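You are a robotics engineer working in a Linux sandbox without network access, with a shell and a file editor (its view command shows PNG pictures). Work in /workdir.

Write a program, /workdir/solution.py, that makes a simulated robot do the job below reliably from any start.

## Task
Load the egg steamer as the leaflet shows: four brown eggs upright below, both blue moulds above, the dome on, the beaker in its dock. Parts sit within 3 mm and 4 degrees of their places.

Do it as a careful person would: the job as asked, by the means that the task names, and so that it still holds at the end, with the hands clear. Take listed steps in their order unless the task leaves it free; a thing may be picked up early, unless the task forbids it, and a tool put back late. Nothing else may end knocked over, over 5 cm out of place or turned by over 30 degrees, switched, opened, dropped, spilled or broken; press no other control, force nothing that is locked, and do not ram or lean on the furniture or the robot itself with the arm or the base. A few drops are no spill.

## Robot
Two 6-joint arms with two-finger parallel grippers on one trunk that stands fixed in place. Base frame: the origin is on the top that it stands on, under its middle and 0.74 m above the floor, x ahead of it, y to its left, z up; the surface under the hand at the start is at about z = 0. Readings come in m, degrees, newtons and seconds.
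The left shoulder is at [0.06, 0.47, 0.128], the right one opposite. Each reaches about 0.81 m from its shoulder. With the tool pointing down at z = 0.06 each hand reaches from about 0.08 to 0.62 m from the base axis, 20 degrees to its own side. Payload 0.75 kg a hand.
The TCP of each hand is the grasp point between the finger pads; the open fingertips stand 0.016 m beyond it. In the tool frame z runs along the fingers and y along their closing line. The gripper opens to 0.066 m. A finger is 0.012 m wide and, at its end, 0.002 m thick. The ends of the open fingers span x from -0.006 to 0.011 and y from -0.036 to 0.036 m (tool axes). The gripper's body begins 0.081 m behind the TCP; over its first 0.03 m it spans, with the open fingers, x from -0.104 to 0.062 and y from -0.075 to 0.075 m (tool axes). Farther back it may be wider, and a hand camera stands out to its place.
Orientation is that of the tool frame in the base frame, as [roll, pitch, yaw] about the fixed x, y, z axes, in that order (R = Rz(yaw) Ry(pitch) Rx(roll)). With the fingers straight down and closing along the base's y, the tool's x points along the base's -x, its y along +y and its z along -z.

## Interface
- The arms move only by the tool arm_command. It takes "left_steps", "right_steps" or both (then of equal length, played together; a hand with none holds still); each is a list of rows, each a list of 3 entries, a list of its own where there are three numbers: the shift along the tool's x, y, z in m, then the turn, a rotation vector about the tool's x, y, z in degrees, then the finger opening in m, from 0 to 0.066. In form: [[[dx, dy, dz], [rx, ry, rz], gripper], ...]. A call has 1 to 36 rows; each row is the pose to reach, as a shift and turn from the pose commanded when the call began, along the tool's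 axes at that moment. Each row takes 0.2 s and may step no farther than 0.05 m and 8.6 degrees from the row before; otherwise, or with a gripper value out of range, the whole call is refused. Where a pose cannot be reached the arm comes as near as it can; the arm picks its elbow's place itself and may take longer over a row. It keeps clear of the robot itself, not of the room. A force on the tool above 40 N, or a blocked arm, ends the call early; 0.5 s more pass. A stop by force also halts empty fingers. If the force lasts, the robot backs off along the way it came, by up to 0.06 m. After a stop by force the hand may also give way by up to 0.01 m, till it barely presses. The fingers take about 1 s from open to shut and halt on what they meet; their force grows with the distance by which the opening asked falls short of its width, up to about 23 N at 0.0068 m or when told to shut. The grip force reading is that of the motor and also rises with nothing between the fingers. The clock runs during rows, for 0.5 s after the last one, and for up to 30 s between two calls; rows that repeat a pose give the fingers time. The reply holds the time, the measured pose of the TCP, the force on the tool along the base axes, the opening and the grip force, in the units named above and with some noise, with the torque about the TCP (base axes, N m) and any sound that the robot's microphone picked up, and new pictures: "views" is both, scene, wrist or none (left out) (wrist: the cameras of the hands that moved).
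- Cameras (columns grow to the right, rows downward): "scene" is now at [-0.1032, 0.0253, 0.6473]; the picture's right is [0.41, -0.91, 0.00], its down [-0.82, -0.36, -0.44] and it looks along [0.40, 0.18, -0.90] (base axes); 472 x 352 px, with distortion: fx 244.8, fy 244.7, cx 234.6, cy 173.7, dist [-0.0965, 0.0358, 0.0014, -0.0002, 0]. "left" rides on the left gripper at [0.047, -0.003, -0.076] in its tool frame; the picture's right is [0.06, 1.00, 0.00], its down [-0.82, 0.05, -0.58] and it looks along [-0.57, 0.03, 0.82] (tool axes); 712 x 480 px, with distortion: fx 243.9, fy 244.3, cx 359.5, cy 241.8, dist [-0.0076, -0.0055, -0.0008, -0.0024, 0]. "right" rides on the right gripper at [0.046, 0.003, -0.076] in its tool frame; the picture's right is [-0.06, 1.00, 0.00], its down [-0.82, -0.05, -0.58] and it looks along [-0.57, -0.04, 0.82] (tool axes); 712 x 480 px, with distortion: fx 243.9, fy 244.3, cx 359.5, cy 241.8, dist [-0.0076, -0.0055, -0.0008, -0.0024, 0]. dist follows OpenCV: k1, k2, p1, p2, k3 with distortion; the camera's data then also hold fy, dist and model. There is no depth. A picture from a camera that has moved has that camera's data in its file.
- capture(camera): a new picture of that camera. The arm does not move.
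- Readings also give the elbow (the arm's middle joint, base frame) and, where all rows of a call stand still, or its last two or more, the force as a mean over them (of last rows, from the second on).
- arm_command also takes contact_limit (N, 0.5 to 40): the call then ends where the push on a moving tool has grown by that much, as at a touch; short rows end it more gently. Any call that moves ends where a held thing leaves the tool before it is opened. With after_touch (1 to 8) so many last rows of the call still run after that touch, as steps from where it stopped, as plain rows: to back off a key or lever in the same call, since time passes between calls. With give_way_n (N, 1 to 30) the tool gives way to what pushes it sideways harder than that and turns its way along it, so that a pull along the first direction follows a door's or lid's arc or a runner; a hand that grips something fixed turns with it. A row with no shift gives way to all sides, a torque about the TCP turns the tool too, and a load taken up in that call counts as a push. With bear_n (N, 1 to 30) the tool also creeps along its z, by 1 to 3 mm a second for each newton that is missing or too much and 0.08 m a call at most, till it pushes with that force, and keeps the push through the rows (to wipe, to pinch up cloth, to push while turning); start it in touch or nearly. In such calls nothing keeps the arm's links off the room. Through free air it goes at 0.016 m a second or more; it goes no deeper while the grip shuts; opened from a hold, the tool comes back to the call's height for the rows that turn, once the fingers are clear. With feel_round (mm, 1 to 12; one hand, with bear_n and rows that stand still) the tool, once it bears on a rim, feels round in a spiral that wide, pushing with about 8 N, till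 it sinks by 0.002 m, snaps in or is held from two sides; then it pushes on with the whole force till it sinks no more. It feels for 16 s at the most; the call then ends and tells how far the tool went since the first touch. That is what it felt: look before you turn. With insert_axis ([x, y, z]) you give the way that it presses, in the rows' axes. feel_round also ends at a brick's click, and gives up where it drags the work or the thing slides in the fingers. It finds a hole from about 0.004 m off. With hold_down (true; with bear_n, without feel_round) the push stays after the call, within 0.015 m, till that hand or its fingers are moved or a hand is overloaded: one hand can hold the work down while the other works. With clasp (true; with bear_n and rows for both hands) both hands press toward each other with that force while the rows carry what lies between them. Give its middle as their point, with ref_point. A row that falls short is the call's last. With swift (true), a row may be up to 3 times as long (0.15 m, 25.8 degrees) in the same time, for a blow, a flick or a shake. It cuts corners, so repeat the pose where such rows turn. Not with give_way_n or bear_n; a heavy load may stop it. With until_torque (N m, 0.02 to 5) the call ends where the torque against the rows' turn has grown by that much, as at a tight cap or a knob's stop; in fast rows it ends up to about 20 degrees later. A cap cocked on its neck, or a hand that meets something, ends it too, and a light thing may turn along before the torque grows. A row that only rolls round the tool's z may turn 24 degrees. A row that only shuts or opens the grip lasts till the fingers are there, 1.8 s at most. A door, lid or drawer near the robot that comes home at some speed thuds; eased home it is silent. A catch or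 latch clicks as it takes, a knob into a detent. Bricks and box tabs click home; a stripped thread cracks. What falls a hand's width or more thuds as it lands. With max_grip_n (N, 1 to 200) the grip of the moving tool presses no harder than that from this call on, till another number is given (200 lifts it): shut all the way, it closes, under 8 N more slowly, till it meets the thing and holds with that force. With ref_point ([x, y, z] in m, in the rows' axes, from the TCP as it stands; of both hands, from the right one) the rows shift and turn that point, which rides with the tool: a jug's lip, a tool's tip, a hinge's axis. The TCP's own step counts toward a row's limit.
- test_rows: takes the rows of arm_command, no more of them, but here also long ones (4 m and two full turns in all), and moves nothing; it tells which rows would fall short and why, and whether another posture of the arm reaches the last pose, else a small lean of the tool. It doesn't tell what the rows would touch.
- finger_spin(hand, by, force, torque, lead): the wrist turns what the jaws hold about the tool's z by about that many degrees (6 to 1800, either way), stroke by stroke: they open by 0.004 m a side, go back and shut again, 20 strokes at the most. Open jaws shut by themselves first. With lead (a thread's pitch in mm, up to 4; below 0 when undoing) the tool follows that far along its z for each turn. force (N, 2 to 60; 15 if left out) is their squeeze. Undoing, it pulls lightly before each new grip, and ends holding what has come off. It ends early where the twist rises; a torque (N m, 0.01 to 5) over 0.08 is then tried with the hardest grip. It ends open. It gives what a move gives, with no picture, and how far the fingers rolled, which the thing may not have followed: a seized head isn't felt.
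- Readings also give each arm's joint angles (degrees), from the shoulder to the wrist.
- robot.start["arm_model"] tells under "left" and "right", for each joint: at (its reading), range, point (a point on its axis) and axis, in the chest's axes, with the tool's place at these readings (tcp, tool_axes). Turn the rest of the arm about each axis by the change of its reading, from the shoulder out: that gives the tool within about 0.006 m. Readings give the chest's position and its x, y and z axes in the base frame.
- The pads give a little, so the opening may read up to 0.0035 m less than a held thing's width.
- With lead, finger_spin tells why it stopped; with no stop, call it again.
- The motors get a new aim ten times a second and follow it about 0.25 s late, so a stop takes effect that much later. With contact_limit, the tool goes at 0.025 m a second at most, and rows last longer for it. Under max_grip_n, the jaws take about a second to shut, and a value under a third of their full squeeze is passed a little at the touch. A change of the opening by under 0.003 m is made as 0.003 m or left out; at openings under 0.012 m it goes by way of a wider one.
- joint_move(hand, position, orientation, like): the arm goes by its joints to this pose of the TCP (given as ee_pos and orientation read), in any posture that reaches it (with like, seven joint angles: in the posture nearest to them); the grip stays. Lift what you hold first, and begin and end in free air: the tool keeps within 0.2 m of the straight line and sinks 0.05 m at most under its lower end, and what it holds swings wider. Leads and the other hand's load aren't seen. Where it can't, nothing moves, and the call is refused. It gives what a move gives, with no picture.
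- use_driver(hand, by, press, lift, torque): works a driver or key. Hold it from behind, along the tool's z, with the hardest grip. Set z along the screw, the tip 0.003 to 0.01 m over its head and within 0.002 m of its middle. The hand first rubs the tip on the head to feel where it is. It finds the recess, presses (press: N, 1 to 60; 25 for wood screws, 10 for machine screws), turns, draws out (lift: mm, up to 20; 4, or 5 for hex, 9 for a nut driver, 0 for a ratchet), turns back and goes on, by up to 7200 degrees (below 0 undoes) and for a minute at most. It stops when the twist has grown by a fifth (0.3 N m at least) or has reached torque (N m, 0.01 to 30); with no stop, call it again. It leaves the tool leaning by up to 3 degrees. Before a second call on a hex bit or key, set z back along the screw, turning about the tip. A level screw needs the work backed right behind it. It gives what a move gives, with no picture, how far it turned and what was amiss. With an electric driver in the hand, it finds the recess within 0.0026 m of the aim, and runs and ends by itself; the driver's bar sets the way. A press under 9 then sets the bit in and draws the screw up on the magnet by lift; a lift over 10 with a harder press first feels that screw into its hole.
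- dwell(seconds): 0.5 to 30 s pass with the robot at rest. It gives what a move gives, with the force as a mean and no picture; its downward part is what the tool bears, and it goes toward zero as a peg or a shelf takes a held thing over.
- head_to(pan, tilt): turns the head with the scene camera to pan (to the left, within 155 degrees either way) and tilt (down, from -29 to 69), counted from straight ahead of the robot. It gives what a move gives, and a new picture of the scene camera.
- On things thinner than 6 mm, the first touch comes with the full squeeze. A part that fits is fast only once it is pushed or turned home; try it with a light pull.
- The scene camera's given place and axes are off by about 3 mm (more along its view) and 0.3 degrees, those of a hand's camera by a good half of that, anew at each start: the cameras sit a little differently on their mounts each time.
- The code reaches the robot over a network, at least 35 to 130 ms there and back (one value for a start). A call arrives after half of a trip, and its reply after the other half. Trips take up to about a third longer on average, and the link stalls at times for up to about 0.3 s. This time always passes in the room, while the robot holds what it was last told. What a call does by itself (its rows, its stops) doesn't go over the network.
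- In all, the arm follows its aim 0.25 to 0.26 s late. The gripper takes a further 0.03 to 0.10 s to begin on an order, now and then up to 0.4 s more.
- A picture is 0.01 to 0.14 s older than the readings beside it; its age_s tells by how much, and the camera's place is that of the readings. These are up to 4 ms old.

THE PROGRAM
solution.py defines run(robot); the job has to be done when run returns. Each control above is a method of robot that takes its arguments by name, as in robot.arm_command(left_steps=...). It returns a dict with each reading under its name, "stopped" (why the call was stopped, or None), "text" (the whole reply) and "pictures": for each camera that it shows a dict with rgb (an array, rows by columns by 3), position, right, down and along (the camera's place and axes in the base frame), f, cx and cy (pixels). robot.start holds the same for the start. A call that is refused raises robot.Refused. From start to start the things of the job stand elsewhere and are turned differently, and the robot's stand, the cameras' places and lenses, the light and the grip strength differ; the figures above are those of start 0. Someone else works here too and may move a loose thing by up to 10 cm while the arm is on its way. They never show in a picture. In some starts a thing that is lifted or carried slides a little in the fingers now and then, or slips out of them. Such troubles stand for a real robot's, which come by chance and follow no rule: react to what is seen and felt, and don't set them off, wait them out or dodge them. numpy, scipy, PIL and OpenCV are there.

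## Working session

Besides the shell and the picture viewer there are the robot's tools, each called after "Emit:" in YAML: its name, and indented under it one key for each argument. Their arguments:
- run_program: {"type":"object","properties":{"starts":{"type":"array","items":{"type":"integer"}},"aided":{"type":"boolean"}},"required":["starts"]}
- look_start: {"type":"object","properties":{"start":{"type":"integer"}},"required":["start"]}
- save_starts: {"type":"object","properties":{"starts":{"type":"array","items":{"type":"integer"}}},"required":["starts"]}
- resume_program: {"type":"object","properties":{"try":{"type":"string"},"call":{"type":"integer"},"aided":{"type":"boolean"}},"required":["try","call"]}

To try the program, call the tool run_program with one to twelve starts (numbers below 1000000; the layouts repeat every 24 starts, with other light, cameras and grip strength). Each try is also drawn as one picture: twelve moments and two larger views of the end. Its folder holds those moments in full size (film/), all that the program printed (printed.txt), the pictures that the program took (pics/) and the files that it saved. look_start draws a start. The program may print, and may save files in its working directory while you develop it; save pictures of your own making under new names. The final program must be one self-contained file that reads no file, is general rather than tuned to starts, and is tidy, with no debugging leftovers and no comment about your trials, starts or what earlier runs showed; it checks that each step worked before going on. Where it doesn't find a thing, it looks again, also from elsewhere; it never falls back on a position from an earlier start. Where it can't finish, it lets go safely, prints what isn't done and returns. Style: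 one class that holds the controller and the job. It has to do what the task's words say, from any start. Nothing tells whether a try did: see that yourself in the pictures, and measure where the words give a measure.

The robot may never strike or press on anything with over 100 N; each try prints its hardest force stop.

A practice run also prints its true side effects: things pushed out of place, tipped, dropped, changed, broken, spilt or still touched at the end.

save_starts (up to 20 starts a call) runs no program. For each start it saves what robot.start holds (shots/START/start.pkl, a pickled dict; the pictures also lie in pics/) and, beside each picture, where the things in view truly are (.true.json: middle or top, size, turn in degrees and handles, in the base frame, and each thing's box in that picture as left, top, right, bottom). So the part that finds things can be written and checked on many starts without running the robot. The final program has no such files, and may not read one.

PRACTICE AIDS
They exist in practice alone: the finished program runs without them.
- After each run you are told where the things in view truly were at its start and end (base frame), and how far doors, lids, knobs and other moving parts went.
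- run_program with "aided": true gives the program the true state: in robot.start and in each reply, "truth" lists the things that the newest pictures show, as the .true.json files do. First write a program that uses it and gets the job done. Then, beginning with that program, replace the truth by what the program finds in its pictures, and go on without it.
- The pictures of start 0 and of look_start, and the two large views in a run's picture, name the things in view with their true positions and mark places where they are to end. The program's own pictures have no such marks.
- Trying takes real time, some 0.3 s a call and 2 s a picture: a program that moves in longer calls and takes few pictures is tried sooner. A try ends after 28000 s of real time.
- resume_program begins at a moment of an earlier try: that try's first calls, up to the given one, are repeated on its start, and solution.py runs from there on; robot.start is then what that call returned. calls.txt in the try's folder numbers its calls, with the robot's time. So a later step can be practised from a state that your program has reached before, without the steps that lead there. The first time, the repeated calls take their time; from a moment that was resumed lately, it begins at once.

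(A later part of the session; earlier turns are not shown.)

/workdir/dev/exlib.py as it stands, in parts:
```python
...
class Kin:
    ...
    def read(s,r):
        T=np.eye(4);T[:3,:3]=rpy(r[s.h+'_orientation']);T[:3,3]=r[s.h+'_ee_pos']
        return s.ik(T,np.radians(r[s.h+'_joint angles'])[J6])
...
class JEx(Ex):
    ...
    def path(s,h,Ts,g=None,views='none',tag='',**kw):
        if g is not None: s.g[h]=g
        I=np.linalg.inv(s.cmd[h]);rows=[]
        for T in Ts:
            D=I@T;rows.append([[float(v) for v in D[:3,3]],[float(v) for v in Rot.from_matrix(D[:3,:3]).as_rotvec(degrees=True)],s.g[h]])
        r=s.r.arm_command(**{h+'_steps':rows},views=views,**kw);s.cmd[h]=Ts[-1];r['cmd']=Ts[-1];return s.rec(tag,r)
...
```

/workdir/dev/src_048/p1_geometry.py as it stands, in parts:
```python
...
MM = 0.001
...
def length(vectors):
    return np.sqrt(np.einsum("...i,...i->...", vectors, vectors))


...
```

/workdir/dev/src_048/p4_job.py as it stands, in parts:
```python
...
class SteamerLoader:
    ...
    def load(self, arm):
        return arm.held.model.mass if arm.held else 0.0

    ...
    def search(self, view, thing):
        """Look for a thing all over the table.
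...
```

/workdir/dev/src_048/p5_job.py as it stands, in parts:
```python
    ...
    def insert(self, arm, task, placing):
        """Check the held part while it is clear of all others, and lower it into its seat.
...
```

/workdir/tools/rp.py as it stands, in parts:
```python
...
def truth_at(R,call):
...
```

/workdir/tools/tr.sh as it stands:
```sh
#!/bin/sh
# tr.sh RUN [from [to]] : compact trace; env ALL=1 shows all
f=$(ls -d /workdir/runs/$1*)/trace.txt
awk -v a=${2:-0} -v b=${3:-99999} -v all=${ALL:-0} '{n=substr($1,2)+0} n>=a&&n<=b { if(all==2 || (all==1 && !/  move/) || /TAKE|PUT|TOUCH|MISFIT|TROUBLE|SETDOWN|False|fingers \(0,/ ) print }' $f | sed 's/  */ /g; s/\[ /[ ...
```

View /workdir/v/a.png

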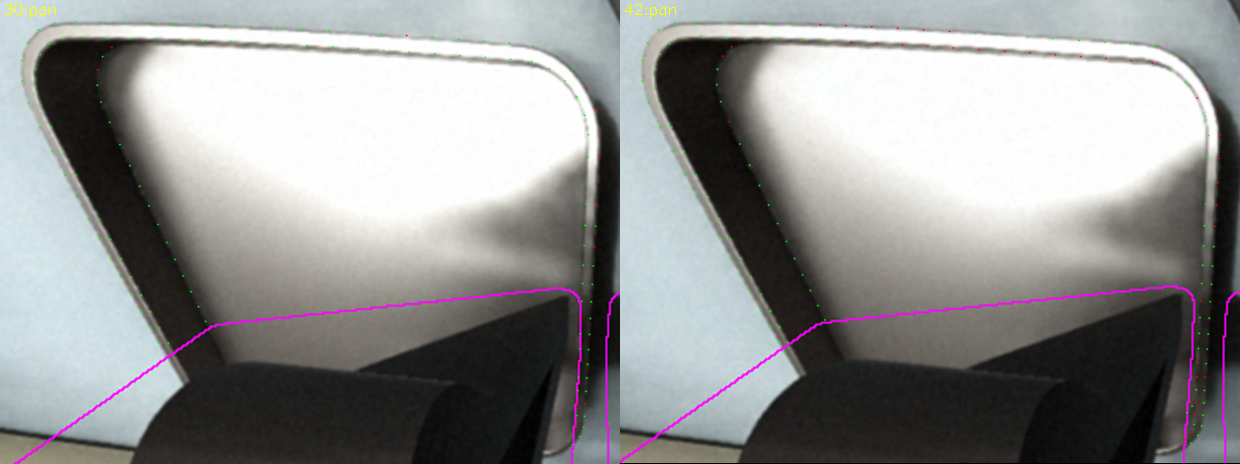

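```bash
cd /workdir/tools; ALL=2 ./tr.sh 048_start102 17 43 | grep -E "move|fingers" | cut -c1-160; echo; ALL=2 ./tr.sh 048_start102 120 142 | grep -vE "base|rack|holder|tier" | cut -c1-170;  grep -l "fingers shut to 0.0000 m on the pan" ../runs/0[34]*/printed.txt
```

```text
[17 t52] move l [182. 391. 66.5] miss [-0.7 0.4 -1.4] [-0. 0.1 0.2] F [0.3, -0.3, 2.8]
[19 t54] move l [182.4 389.7 26.5] miss [-1.4 1.3 25.2] [0.1 0.1 0.1] F [0.3, -0.3, 4.3]
[20 t54] move l [182.4 389.7 26.5] miss [-1.5 1.4 24.8] [0.1 0.2 0.1] F [-0.1, 0.0, 2.4]
[21 t55] move l [182.4 389.7 26.5] miss [-1.6 1.5 24.7] [0.1 0.2 0.1] F [-0.8, 0.2, 2.0]
[23 t56] move l [182.6 390. 26.5] miss [-1.9 1.5 24.5] [0.2 0.2 0.1] F [0.1, -0.5, 2.2]
[24 t57] move l [182.6 390. 26.5] miss [-1.9 1.6 24.4] [0.3 0.2 0.1] F [-0.3, 0.2, 1.8]
[25 t58] move l [182.6 390. 26.5] miss [-2. 1.6 24.4] [0.3 0.2 0.1] F [-0.2, 0.1, 2.4]
[27 t58] move l [182.7 390. 26.5] miss [-2. 1.7 24.3] [0.3 0.2 0.1] F [-0.1, 0.4, 2.2]
[28 t59] move l [182.7 390. 26.5] miss [-2. 1.7 24.2] [0.3 0.3 0.1] F [-0.2, 0.7, 1.8]
[29 t60] move l [182.7 390. 26.5] miss [-2.1 1.7 24.2] [0.3 0.3 0.1] F [-0.3, 0.1, 1.5]
[31 t61] fingers (0, 200) gap 0.0 25.8
[31 t61] TROUBLE the fingers shut to 0.0000 m on the pan
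[32 t62] fingers (0.014,) gap 0.014 0.0
[33 t64] move l [190.7 384.8 94.7] miss [-1. 0.8 0.6] [-0.2 -0. -0.3] F [-0.3, 0.3, -3.6]
[35 t68] move l [183.1 290.3 71.5] miss [-0.1 0.1 1.3] [0.2 0.3 -0.3] F [0.4, -0.4, 3.8]
[37 t71] move l [183.1 390.2 66.5] miss [-0.7 0.7 -1.2] [0.1 0. -0.] F [-0.3, -0.6, 2.8]
[39 t72] move l [183.4 390.1 26.5] miss [-1.6 0.3 24.7] [0.3 0.2 -0.] F [2.3, -0.8, 2.2]
[40 t73] move l [183.4 390.1 26.5] miss [-2. 0.6 24.4] [0.4 0.2 -0.] F [2.5, -1.2, 1.1]
[41 t74] move l [183.4 390.1 26.5] miss [-2.1 0.6 24.3] [0.4 0.3 -0.] F [2.2, -2.0, 0.6]
[43 t75] fingers (0, 200) gap 0.0 25.5
[43 t75] TROUBLE the fingers shut to 0.0000 m on the pan

[120 t192] see l egg True n40 m0.93 s6 [0.4 -0.2 -4.9 -0.4 -0.3 -0.3] | true [118. -18. 28.] tilt 0 est-true [-0.8 -1. -0.]
[121 t194] move l [117.2 -19. 79.] miss [-0.3 0.4 -0.2] [-0.1 0.1 0.2] F [-0.2, -1.6, 2.3]
[122 t194] see l egg True n40 m0.96 s2 [-0. -1.3 -3.8 -0.1 -0.1 -0.1] | true [118. -18. 28.] tilt 0 est-true [-0.8 -1. -0.]
[122 t194] TAKE left egg [117.2 -19. -0.] joints [-83.3 32.9 78.4 0. 68.7 7.9] lean 0
[123 t196] move l [117.2 -19. 39.] miss [-0. 0.1 0.4] [-0. -0.1 0.3] F [0.3, -1.2, 2.3]
[124 t196] see l egg True n40 m0.95 s8 [0.4 -0.2 -3.1 1.1 0. -1.6] | true [118. -18. 28.] tilt 0 est-true [-0.9 -1.1 -0.]
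[125 t198] fingers (0, 13) gap 0.0419 10.8
[126 t199] move l [117. -18.1 68.8] miss [-0.6 -0.3 -0.1] [0. 0.1 -0.1] F [0.3, 0.3, -4.8]
[127 t199] see l egg* True n25 m0.96 s3 [0.5 -0.9 -2.7 1.7 -0.4 0.3] | true [118. -18. 58.] tilt 1 est-true [-1.5 -1.5 -0.2]
[127 t199] PUT left egg 3 0.0 0 effort 0.42 joints [-45.5 24.6 84.6 -0.1 70.8 -1.1]
[128 t210] move l [383.7 140.2 115.4] miss [0.6 -0.1 0.4] [-0. -0. 0.] F [5.8, -6.0, -1.8]
[130 t211] move l [383.8 140.2 100.4] miss [0.5 0.1 0.6] [0.1 0.2 0.1] F [0.8, -0.6, 2.3]
[131 t211] see l egg* None n25 m0.90 s8 [1.4 -0.8 -2.4 2.3 -2.5 0.1] | true [387. 139. 88.] tilt 4 est-true [-1.7 0.4 1.8]
[132 t212] move l [383.8 140.2 88.4] miss [0.6 -0.4 -0.4] [0.1 0.2 0.1] F [-0.2, -1.1, 2.7]
[133 t214] move l [383.8 140.2 82.5] miss [0.7 0. 1.1] [-0. -0.1 -0.1] F [2.1, -3.1, 0.7]
[134 t215] move l [383.8 140.2 78.1] miss [-0.7 0.4 1.9] [0.1 0.1 -0.1] F [-1.2, 1.6, 6.3]
[135 t216] move l [383.8 140.2 76.4] miss [-0.6 0.4 3.3] [-0. 0.1 -0.1] F [-1.9, 1.5, 11.8]
[135 t216] TOUCH 3.3
[136 t216] see l egg* None n25 m0.77 s7 [1.6 -1.6 -1.1 -0.3 -2.6 0.1] | true [386. 139. 67.] tilt 4 est-true [-1.9 0.7 1.7]
[136 t216] MISFIT egg* [1. 2.3 0.1 0.] [-0.4 0.9 2.3 0. 0.1] | true [386. 139. 67.] tilt 4 est-true [-1.9 0.7 1.7]
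[137 t217] fingers (0.04933333333333334,) gap 0.0496 0.0
[138 t219] move l [384.2 140.5 120.6] miss [-0.5 -0.5 0.5] [-0. -0.1 -0.1] F [0.6, -0.7, -4.2]
[139 t220] move l [383.8 140.1 121.1] miss [0.1 0.1 0.6] [-0. 0. -0.] F [1.3, -1.4, -0.3]
[140 t220] see l egg True n40 m0.89 s1 [-0.1 0.8 1. 3.5 -1.4 -0.] | true [386. 139. 67.] tilt 4 est-true [-0.4 -0.5 -1.9]
[141 t226] move l [387.9 140.6 141.8] miss [-0.7 0.1 0.1] [-0. 0.1 0.4] F [-4.1, 4.8, -1.1]
[142 t226] see l egg True n40 m0.95 s1 [1. 0.7 0.1 0.2 -2.9 -0.] | true [386. 139. 67.] tilt 4 est-true [-0.7 -0.2 -1.]
[142 t226] MISFIT egg [0.6 0.1 2.3 0.] [-0.5 0.2 -0.2 0.2 2.3] | true [386. 139. 67.] tilt 4 est-true [-0.7 -0.2 -1.]
../runs/030_start30/printed.txt
../runs/047_start102/printed.txt
../runs/048_start102/printed.txt
```

```bash
cd /workdir/tools; cat > /tmp/s53.py <<'E'
import sys; sys.path.insert(0,'/workdir/tools')
from rp import *
import glob,os,re,collections
rows=[]
for d in sorted(glob.glob('/workdir/runs/04[0478]*')+glob.glob('/workdir/runs/03[78]*')):
    tr=open(d+'/trace.txt').read().splitlines();R=load(os.path.basename(d));T=truth_at(R,len(R.LOG)-1);held=None
    for l in tr:
        m=re.search(r'^\[(\d+).*MISFIT egg(\*?) \[(.*?)\].*true \[(.*?)\] tilt (\d+)',l)
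        if not m: continue
        v=list(map(float,m[3].split()));c=np.array(list(map(float,m[4].split())))*MM
        if m[2]: held=v[2];continue
        fin=min(T['egg'],key=lambda t:length(np.array(t['centre'])-c))
        rows.append((os.path.basename(d),int(m[1]),held,v[2],int(m[5]),fin['tilt']))
print(len(rows))
edges=[0,.5,1,1.5,2,2.5,3,3.3,4,6,99]
for a,b in zip(edges,edges[1:]):
    r=[x for x in rows if a<=x[3]<b];print(a,b,len(r),'now',sorted(collections.Counter(x[4] for x in r).items()),'end',sorted(collections.Counter(x[5] for x in r).items()))
for x in rows:
    if max(x[4:])>=3 and x[3]<3.4: print(x)
E
python /tmp/s53.py; grep -n "def fit_bias" -A22 ../dev/src/p3_vision.py
```

```text
266
0 0.5 28 now [(0, 15), (1, 11), (2, 2)] end [(0, 13), (1, 11), (2, 4)]
0.5 1 62 now [(0, 36), (1, 25), (3, 1)] end [(0, 40), (1, 19), (2, 2), (3, 1)]
1 1.5 66 now [(0, 23), (1, 37), (2, 6)] end [(0, 25), (1, 28), (2, 12), (8, 1)]
1.5 2 34 now [(0, 8), (1, 18), (2, 5), (3, 1), (4, 1), (10, 1)] end [(0, 10), (1, 16), (2, 7), (7, 1)]
2 2.5 26 now [(0, 4), (1, 15), (2, 3), (3, 3), (4, 1)] end [(0, 7), (1, 10), (2, 3), (3, 5), (4, 1)]
2.5 3 11 now [(0, 1), (1, 6), (2, 2), (3, 1), (4, 1)] end [(0, 2), (1, 4), (2, 4), (4, 1)]
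3 3.3 6 now [(0, 1), (1, 1), (3, 4)] end [(0, 1), (1, 1), (2, 1), (3, 3)]
3.3 4 3 now [(1, 2), (4, 1)] end [(0, 2), (1, 1)]
4 6 7 now [(0, 2), (4, 1), (5, 2), (6, 1), (7, 1)] end [(0, 3), (1, 2), (2, 2)]
6 99 23 now [(16, 1), (21, 2), (22, 1), (25, 1), (31, 1), (36, 2), (39, 1), (40, 2), (42, 1), (43, 1), (44, 1), (45, 3), (46, 2), (47, 2), (48, 1), (71, 1)] end [(0, 7), (1, 10), (2, 5), (3, 1)]
('037_start56', 279, 0.5, 3.1, 3, 3)
('037_start64', 195, 0.1, 3.2, 3, 3)
('037_start64', 263, 0.5, 1.7, 4, 7)
('037_start64', 365, 0.3, 1.7, 3, 2)
('038_start68', 161, 0.1, 2.0, 3, 3)
('038_start70', 327, 0.1, 2.2, 3, 3)
('040_start75', 114, 0.6, 3.0, 3, 2)
('044_start97', 167, 0.7, 2.9, 4, 4)
('044_start98', 170, 0.1, 1.4, 1, 8)
('047_start104', 86, 0.2, 2.0, 3, 3)
('047_start106', 109, 0.6, 2.2, 2, 3)
('048_start102', 142, 0.1, 2.3, 4, 4)
('048_start112', 187, 0.1, 3.1, 3, 3)
('048_start113', 142, 0.3, 0.9, 3, 3)
('048_start117', 144, 0.5, 2.5, 3, 2)
('048_start118', 140, 0.2, 2.1, 1, 3)
('048_start82', 133, 1.4, 1.7, 10, 1)
150:def fit_bias(view, model, pose):
151-    """Blur and small faults of a shape bias a fit by a share of a pixel, which matters most for its depth."""
152-    sight = inverse(pose @ model.middle)[:3, 3]
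153-    blur = np.hypot(0.3 * length(sight) / view.focal[0], 0.2 * MM)
154-    bias = spread(blur / MM, np.hypot(blur / model.radius / DEG, 0.1))
155-    bias[:3, :3] += np.outer(sight, sight) * (1.6 * blur / model.radius) ** 2
156-    bias[3:5, 3:5] *= 3
157-    across = unit(np.cross(sight, (0, 0, 1)))
158-    bias[3:, 3:] += np.outer(across, across) * model.nod ** 2
159-    return seen_from(inverse(model.middle), bias)
160-
161-
162-def edge_map(view):
163-    """For each of a few ways that an edge can run, every pixel's distance from the nearest such edge."""
164-    if view.edge_map is None:
165-        soft = cv2.GaussianBlur(view.smooth, (0, 0), 0.8)
166-        slopes = np.stack([cv2.Sobel(soft, -1, 1, 0), cv2.Sobel(soft, -1, 0, 1)])
167-        strongest = (slopes ** 2).sum(0).argmax(-1)
168-        dx, dy = np.take_along_axis(slopes, strongest[None, ..., None], -1)[..., 0]
169-        edges = cv2.Canny((4 * dx).astype(np.int16), (4 * dy).astype(np.int16), 18 * view.faintest, 32 * view.faintest,
170-                          L2gradient=True) > 0
171-        rows, columns = np.nonzero(edges & (view.masked == 0))
172-        ways = np.arctan2(dy[rows, columns], dx[rows, columns])
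```

```bash
cd /workdir; sed -n 20,148p dev/src/p3_vision.py; ALL=1 tools/tr.sh 048_start82 125 140 | grep -E "egg|TOUCH|TROUB"
```

```text
def project(view, points):
    """Pixels of points given in the camera's frame."""
    flat = points[..., :2] / np.maximum(points[..., 2:], 0.004)
    k1, k2, p1, p2, k3 = view.distortion
    bent = flat * np.minimum(1, 1.8 / (length(flat)[..., None] + 1e-9))
    x, y = bent[..., X], bent[..., Y]
    r2 = x * x + y * y
    gain = 1 + r2 * (k1 + r2 * (k2 + r2 * k3))
    skew = np.stack([2 * p1 * x * y + p2 * (r2 + 2 * x * x), p1 * (r2 + 2 * y * y) + 2 * p2 * x * y], -1)
    return (flat * gain[..., None] + skew) * view.focal + view.centre


def cells(view, pixels):
    rows, columns = view.masked.shape
    return (np.clip(pixels[..., 1] + 0.5, 0, rows - 1).astype(int),
            np.clip(pixels[..., 0] + 0.5, 0, columns - 1).astype(int))


def in_sight(view, pixels):
    inside = ((pixels > 3) & (pixels < np.array(view.masked.shape[::-1]) - 4)).all(-1)
    return inside & (view.masked[cells(view, pixels)] == 0)


def mask_bodies(view, bodies, border):
    """Leave out of the view what these convex bodies (points in the camera's frame) cover."""
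    for points in bodies:
        if (points[:, Z] > 0.01).any():
            hull = cv2.convexHull(np.clip(project(view, points), -5000, 5000).astype(np.int32))
            cv2.fillConvexPoly(view.masked, hull, 1)
            cv2.polylines(view.masked, [hull], True, 1, 2 * border)


def silhouette(points, eye):
    """Evenly spaced points round a convex body as the eye sees it, and the way the outline runs at each."""
    sight = unit(points.mean(0) - eye)
    across = unit(np.cross(sight, (0.6, 0.8, 0.01)))
    rays = points - eye
    flat = rays @ np.c_[across, np.cross(across, sight)] / np.maximum(rays @ sight, 0.004)[:, None]
    hull = cv2.convexHull(flat.astype(np.float32), returnPoints=False)[:, 0]
    corners, flat = points[np.r_[hull, hull[0]]], flat[np.r_[hull, hull[0]]]
    run = np.r_[0, np.cumsum(length(np.diff(flat, axis=0)))] * length(points.mean(0) - eye)
    marks = np.linspace(0, run[-1], max(40, int(run[-1] / (4 * MM))), endpoint=False)
    behind, here, ahead = (np.stack([np.interp((marks + step) % run[-1], run, axis) for axis in corners.T], -1)
                           for step in (-1.5 * MM, 0, 1.5 * MM))
    return here, unit(ahead - behind)


def unblocked(points, eye, blockers):
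    """Blockers are (pose of this thing in their frame, their solids)."""
    free = np.ones(len(points), bool)
    for into, solids in blockers:
        free &= ~hidden_by(solids, moved(into, points), moved(into, eye[None])[0], 0.8 * MM)
    return free


def visible_edges(view, model, pose, blockers):
    """Points on the edges that show of a thing at this pose in the camera's frame, their ways and tints."""
    eye = inverse(pose)[:3, 3]
    drawing = model.far if length(eye) / view.focal[0] > 1.7 * MM and unit(eye)[Z] > 0.5 else model.near
    rims = drawing.rims
    facing = (unit(eye - rims[:, :3]) * rims[:, 3:6]).sum(1)
    rims = rims[(facing >= rims[:, 9]) & (facing <= rims[:, 10]) & (eye[Z] > rims[:, Z])]
    rims = rims[~hidden_by(model.solids, rims[:, :3], eye, -0.5 * MM)]
    rows = [np.c_[rims[:, :3], np.cross((0, 0, 1), rims[:, 3:6]), rims[:, 6:9]]]
    for points, tint in drawing.bodies:
        points, ways = silhouette(points, eye)
        rows.append(np.c_[points, ways, np.tile(tint, (len(points), 1))])
    rows = np.vstack(rows)
    rows = rows[in_sight(view, project(view, moved(pose, rows[:, :3])))]
    rows = rows[unblocked(rows[:, :3], eye, blockers)]
    return rows[:, :3], rows[:, 3:6], rows[:, 6:]


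def edge_normals(view, pose, points, ways):
    """Pixels of edge points, their outward normals, and how a twist of the thing moves them along these."""
    pixels = project(view, moved(pose @ NUDGES, points))
    along = unit(project(view, moved(pose, points + NUDGE * ways)) - pixels[0])
    normals = np.c_[-along[:, 1], along[:, 0]]
    return pixels[0], normals, ((pixels[1:] - pixels[0]) * normals).sum(-1).T / NUDGE


def edge_offsets(view, pixels, normals, tints, reach):
    """How far along each normal a fitting edge lies, in pixels, and whether there is one."""
    steps = np.arange(-reach - 1, reach + 1.01, 0.5)
    line = pixels[:, None] + steps[:, None] * normals[:, None]
    along = np.c_[-normals[:, 1], normals[:, 0]][:, None]
    lanes = [cv2.remap(view.smooth, (line + side * along).astype(np.float32), None, cv2.INTER_CUBIC,
                       borderMode=cv2.BORDER_REPLICATE) for side in (-1.5, 0, 1.5)]
    mean = sum(lanes) / 3
    change = mean[:, 2:] - mean[:, :-2]
    strength = length(change)
    slant = length(lanes[2] - lanes[0])[:, 1:-1] / 3
    right_tint = (change * tints[:, None]).sum(-1) >= -0.1 * strength
    fitting = right_tint & (strength > view.faintest) & (slant < 0.45 * strength)
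    before, here, after = strength[:, :-2], strength[:, 1:-1], strength[:, 2:]
    score = ((here >= after) & (here > before) & fitting[:, 1:-1]) * np.sqrt(here) * np.exp(-(steps[2:-2] / reach) ** 2)
    best = np.arange(len(pixels)), score.argmax(1)
    peak = 0.25 * (before[best] - after[best]) / np.minimum(before[best] + after[best] - 2 * here[best], -1e-6)
    return steps[2:-2][best[1]] + np.clip(peak, -0.5, 0.5), score[best] > 0


def fit_edges(view, model, pose, guess, doubt, blockers, reaches=(3, 2, 1.5, 1.5)):
    """Draw a thing's pose in the camera's frame onto the picture's edges, held near the guess by its doubt.

    The picture's evidence comes back as: slopes @ (twist from the fitted pose) = pulls, with unit noise.
    """
    stiffness = np.linalg.inv(doubt)
    for reach in reaches:
        points, ways, tints = visible_edges(view, model, pose, blockers)
        if len(points) < 12:
            return None
        pixels, normals, slopes = edge_normals(view, pose, points, ways)
        offsets, found = edge_offsets(view, pixels, normals, tints, reach)
        astray = twist_of(inverse(guess) @ pose)
        trust = found * min(1, 30 / len(points)) / 0.25 ** 2
        step = np.zeros(6)
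        for tolerance in np.array([0.8, 0.5, 0.3, 0.25]) * reach:
            weights = trust / (1 + ((offsets - slopes @ step) / tolerance) ** 2)
            step = np.linalg.solve(slopes.T * weights @ slopes + stiffness,
                                   slopes.T * weights @ offsets - stiffness @ astray)
        pose = pose @ pose_of(step)
    misses = offsets - slopes @ step
    evidence = np.linalg.qr(np.sqrt(weights)[:, None] * np.c_[slopes, misses], mode="r")[:6]
    astray += step
    return Record(pose=pose, slopes=evidence[:, :6], pulls=evidence[:, 6], count=len(points),
                  match=float(np.mean(found * np.exp(-(misses / 0.7) ** 2))), strain=astray @ stiffness @ astray)

[126 t208] TOUCH 3.1
[127 t208] see l egg* True n21 m0.84 s1 [0.4 -1.2 1. -2.5 -1.4 0.7] | true [345. 297. 68.] tilt 3 est-true [-4.9 2.5 0.2]
[127 t208] MISFIT egg* [0.5 2.4 1.4 0.] [0.3 -0.1 2.4 -1.3 -0.7] | true [345. 297. 68.] tilt 3 est-true [-4.9 2.5 0.2]
[131 t213] see l egg None n40 m0.91 s11 [0.9 8. -3. 11.8 5.5 0.2] | true [345. 296. 66.] tilt 10 est-true [-7.5 -0.5 2.4]
[133 t218] see l egg None n40 m0.97 s11 [1.1 7.1 -3.6 10.9 3.1 0.1] | true [345. 296. 66.] tilt 10 est-true [-7.5 -0.5 2.4]
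[133 t218] MISFIT egg [4.3 2.7 1.7 0.] [-4.4 1.9 2.7 -0.7 1.5] | true [345. 296. 66.] tilt 10 est-true [-7.5 -0.5 2.4]
[133 t218] TROUBLE the egg doesn't sit well
[135 t220] see S egg None n36 m0.85 s13 [84.6 47.9 -95.9 1. -7.4 -0.] | true [345. 296. 66.] tilt 10 est-true [-7.5 -0.5 2.4]
[135 t220] CHOOSE egg left 0.66 cpu 0.2
[137 t226] see l egg True n40 m0.95 s10 [0.4 7.9 -2.4 11.6 5.8 -0.3] | true [345. 296. 66.] tilt 10 est-true [-5.3 2. 1.3]
[139 t228] see l egg True n40 m0.96 s2 [-1.2 1.3 -2.4 4. 4.4 -0.] | true [345. 296. 66.] tilt 10 est-true [-5. 1.9 0.9]
[139 t228] TAKE left egg [338.5 300.9 39.1] joints [-33.8 5.4 113.5 3.8 67.1 6.7] lean 7
```

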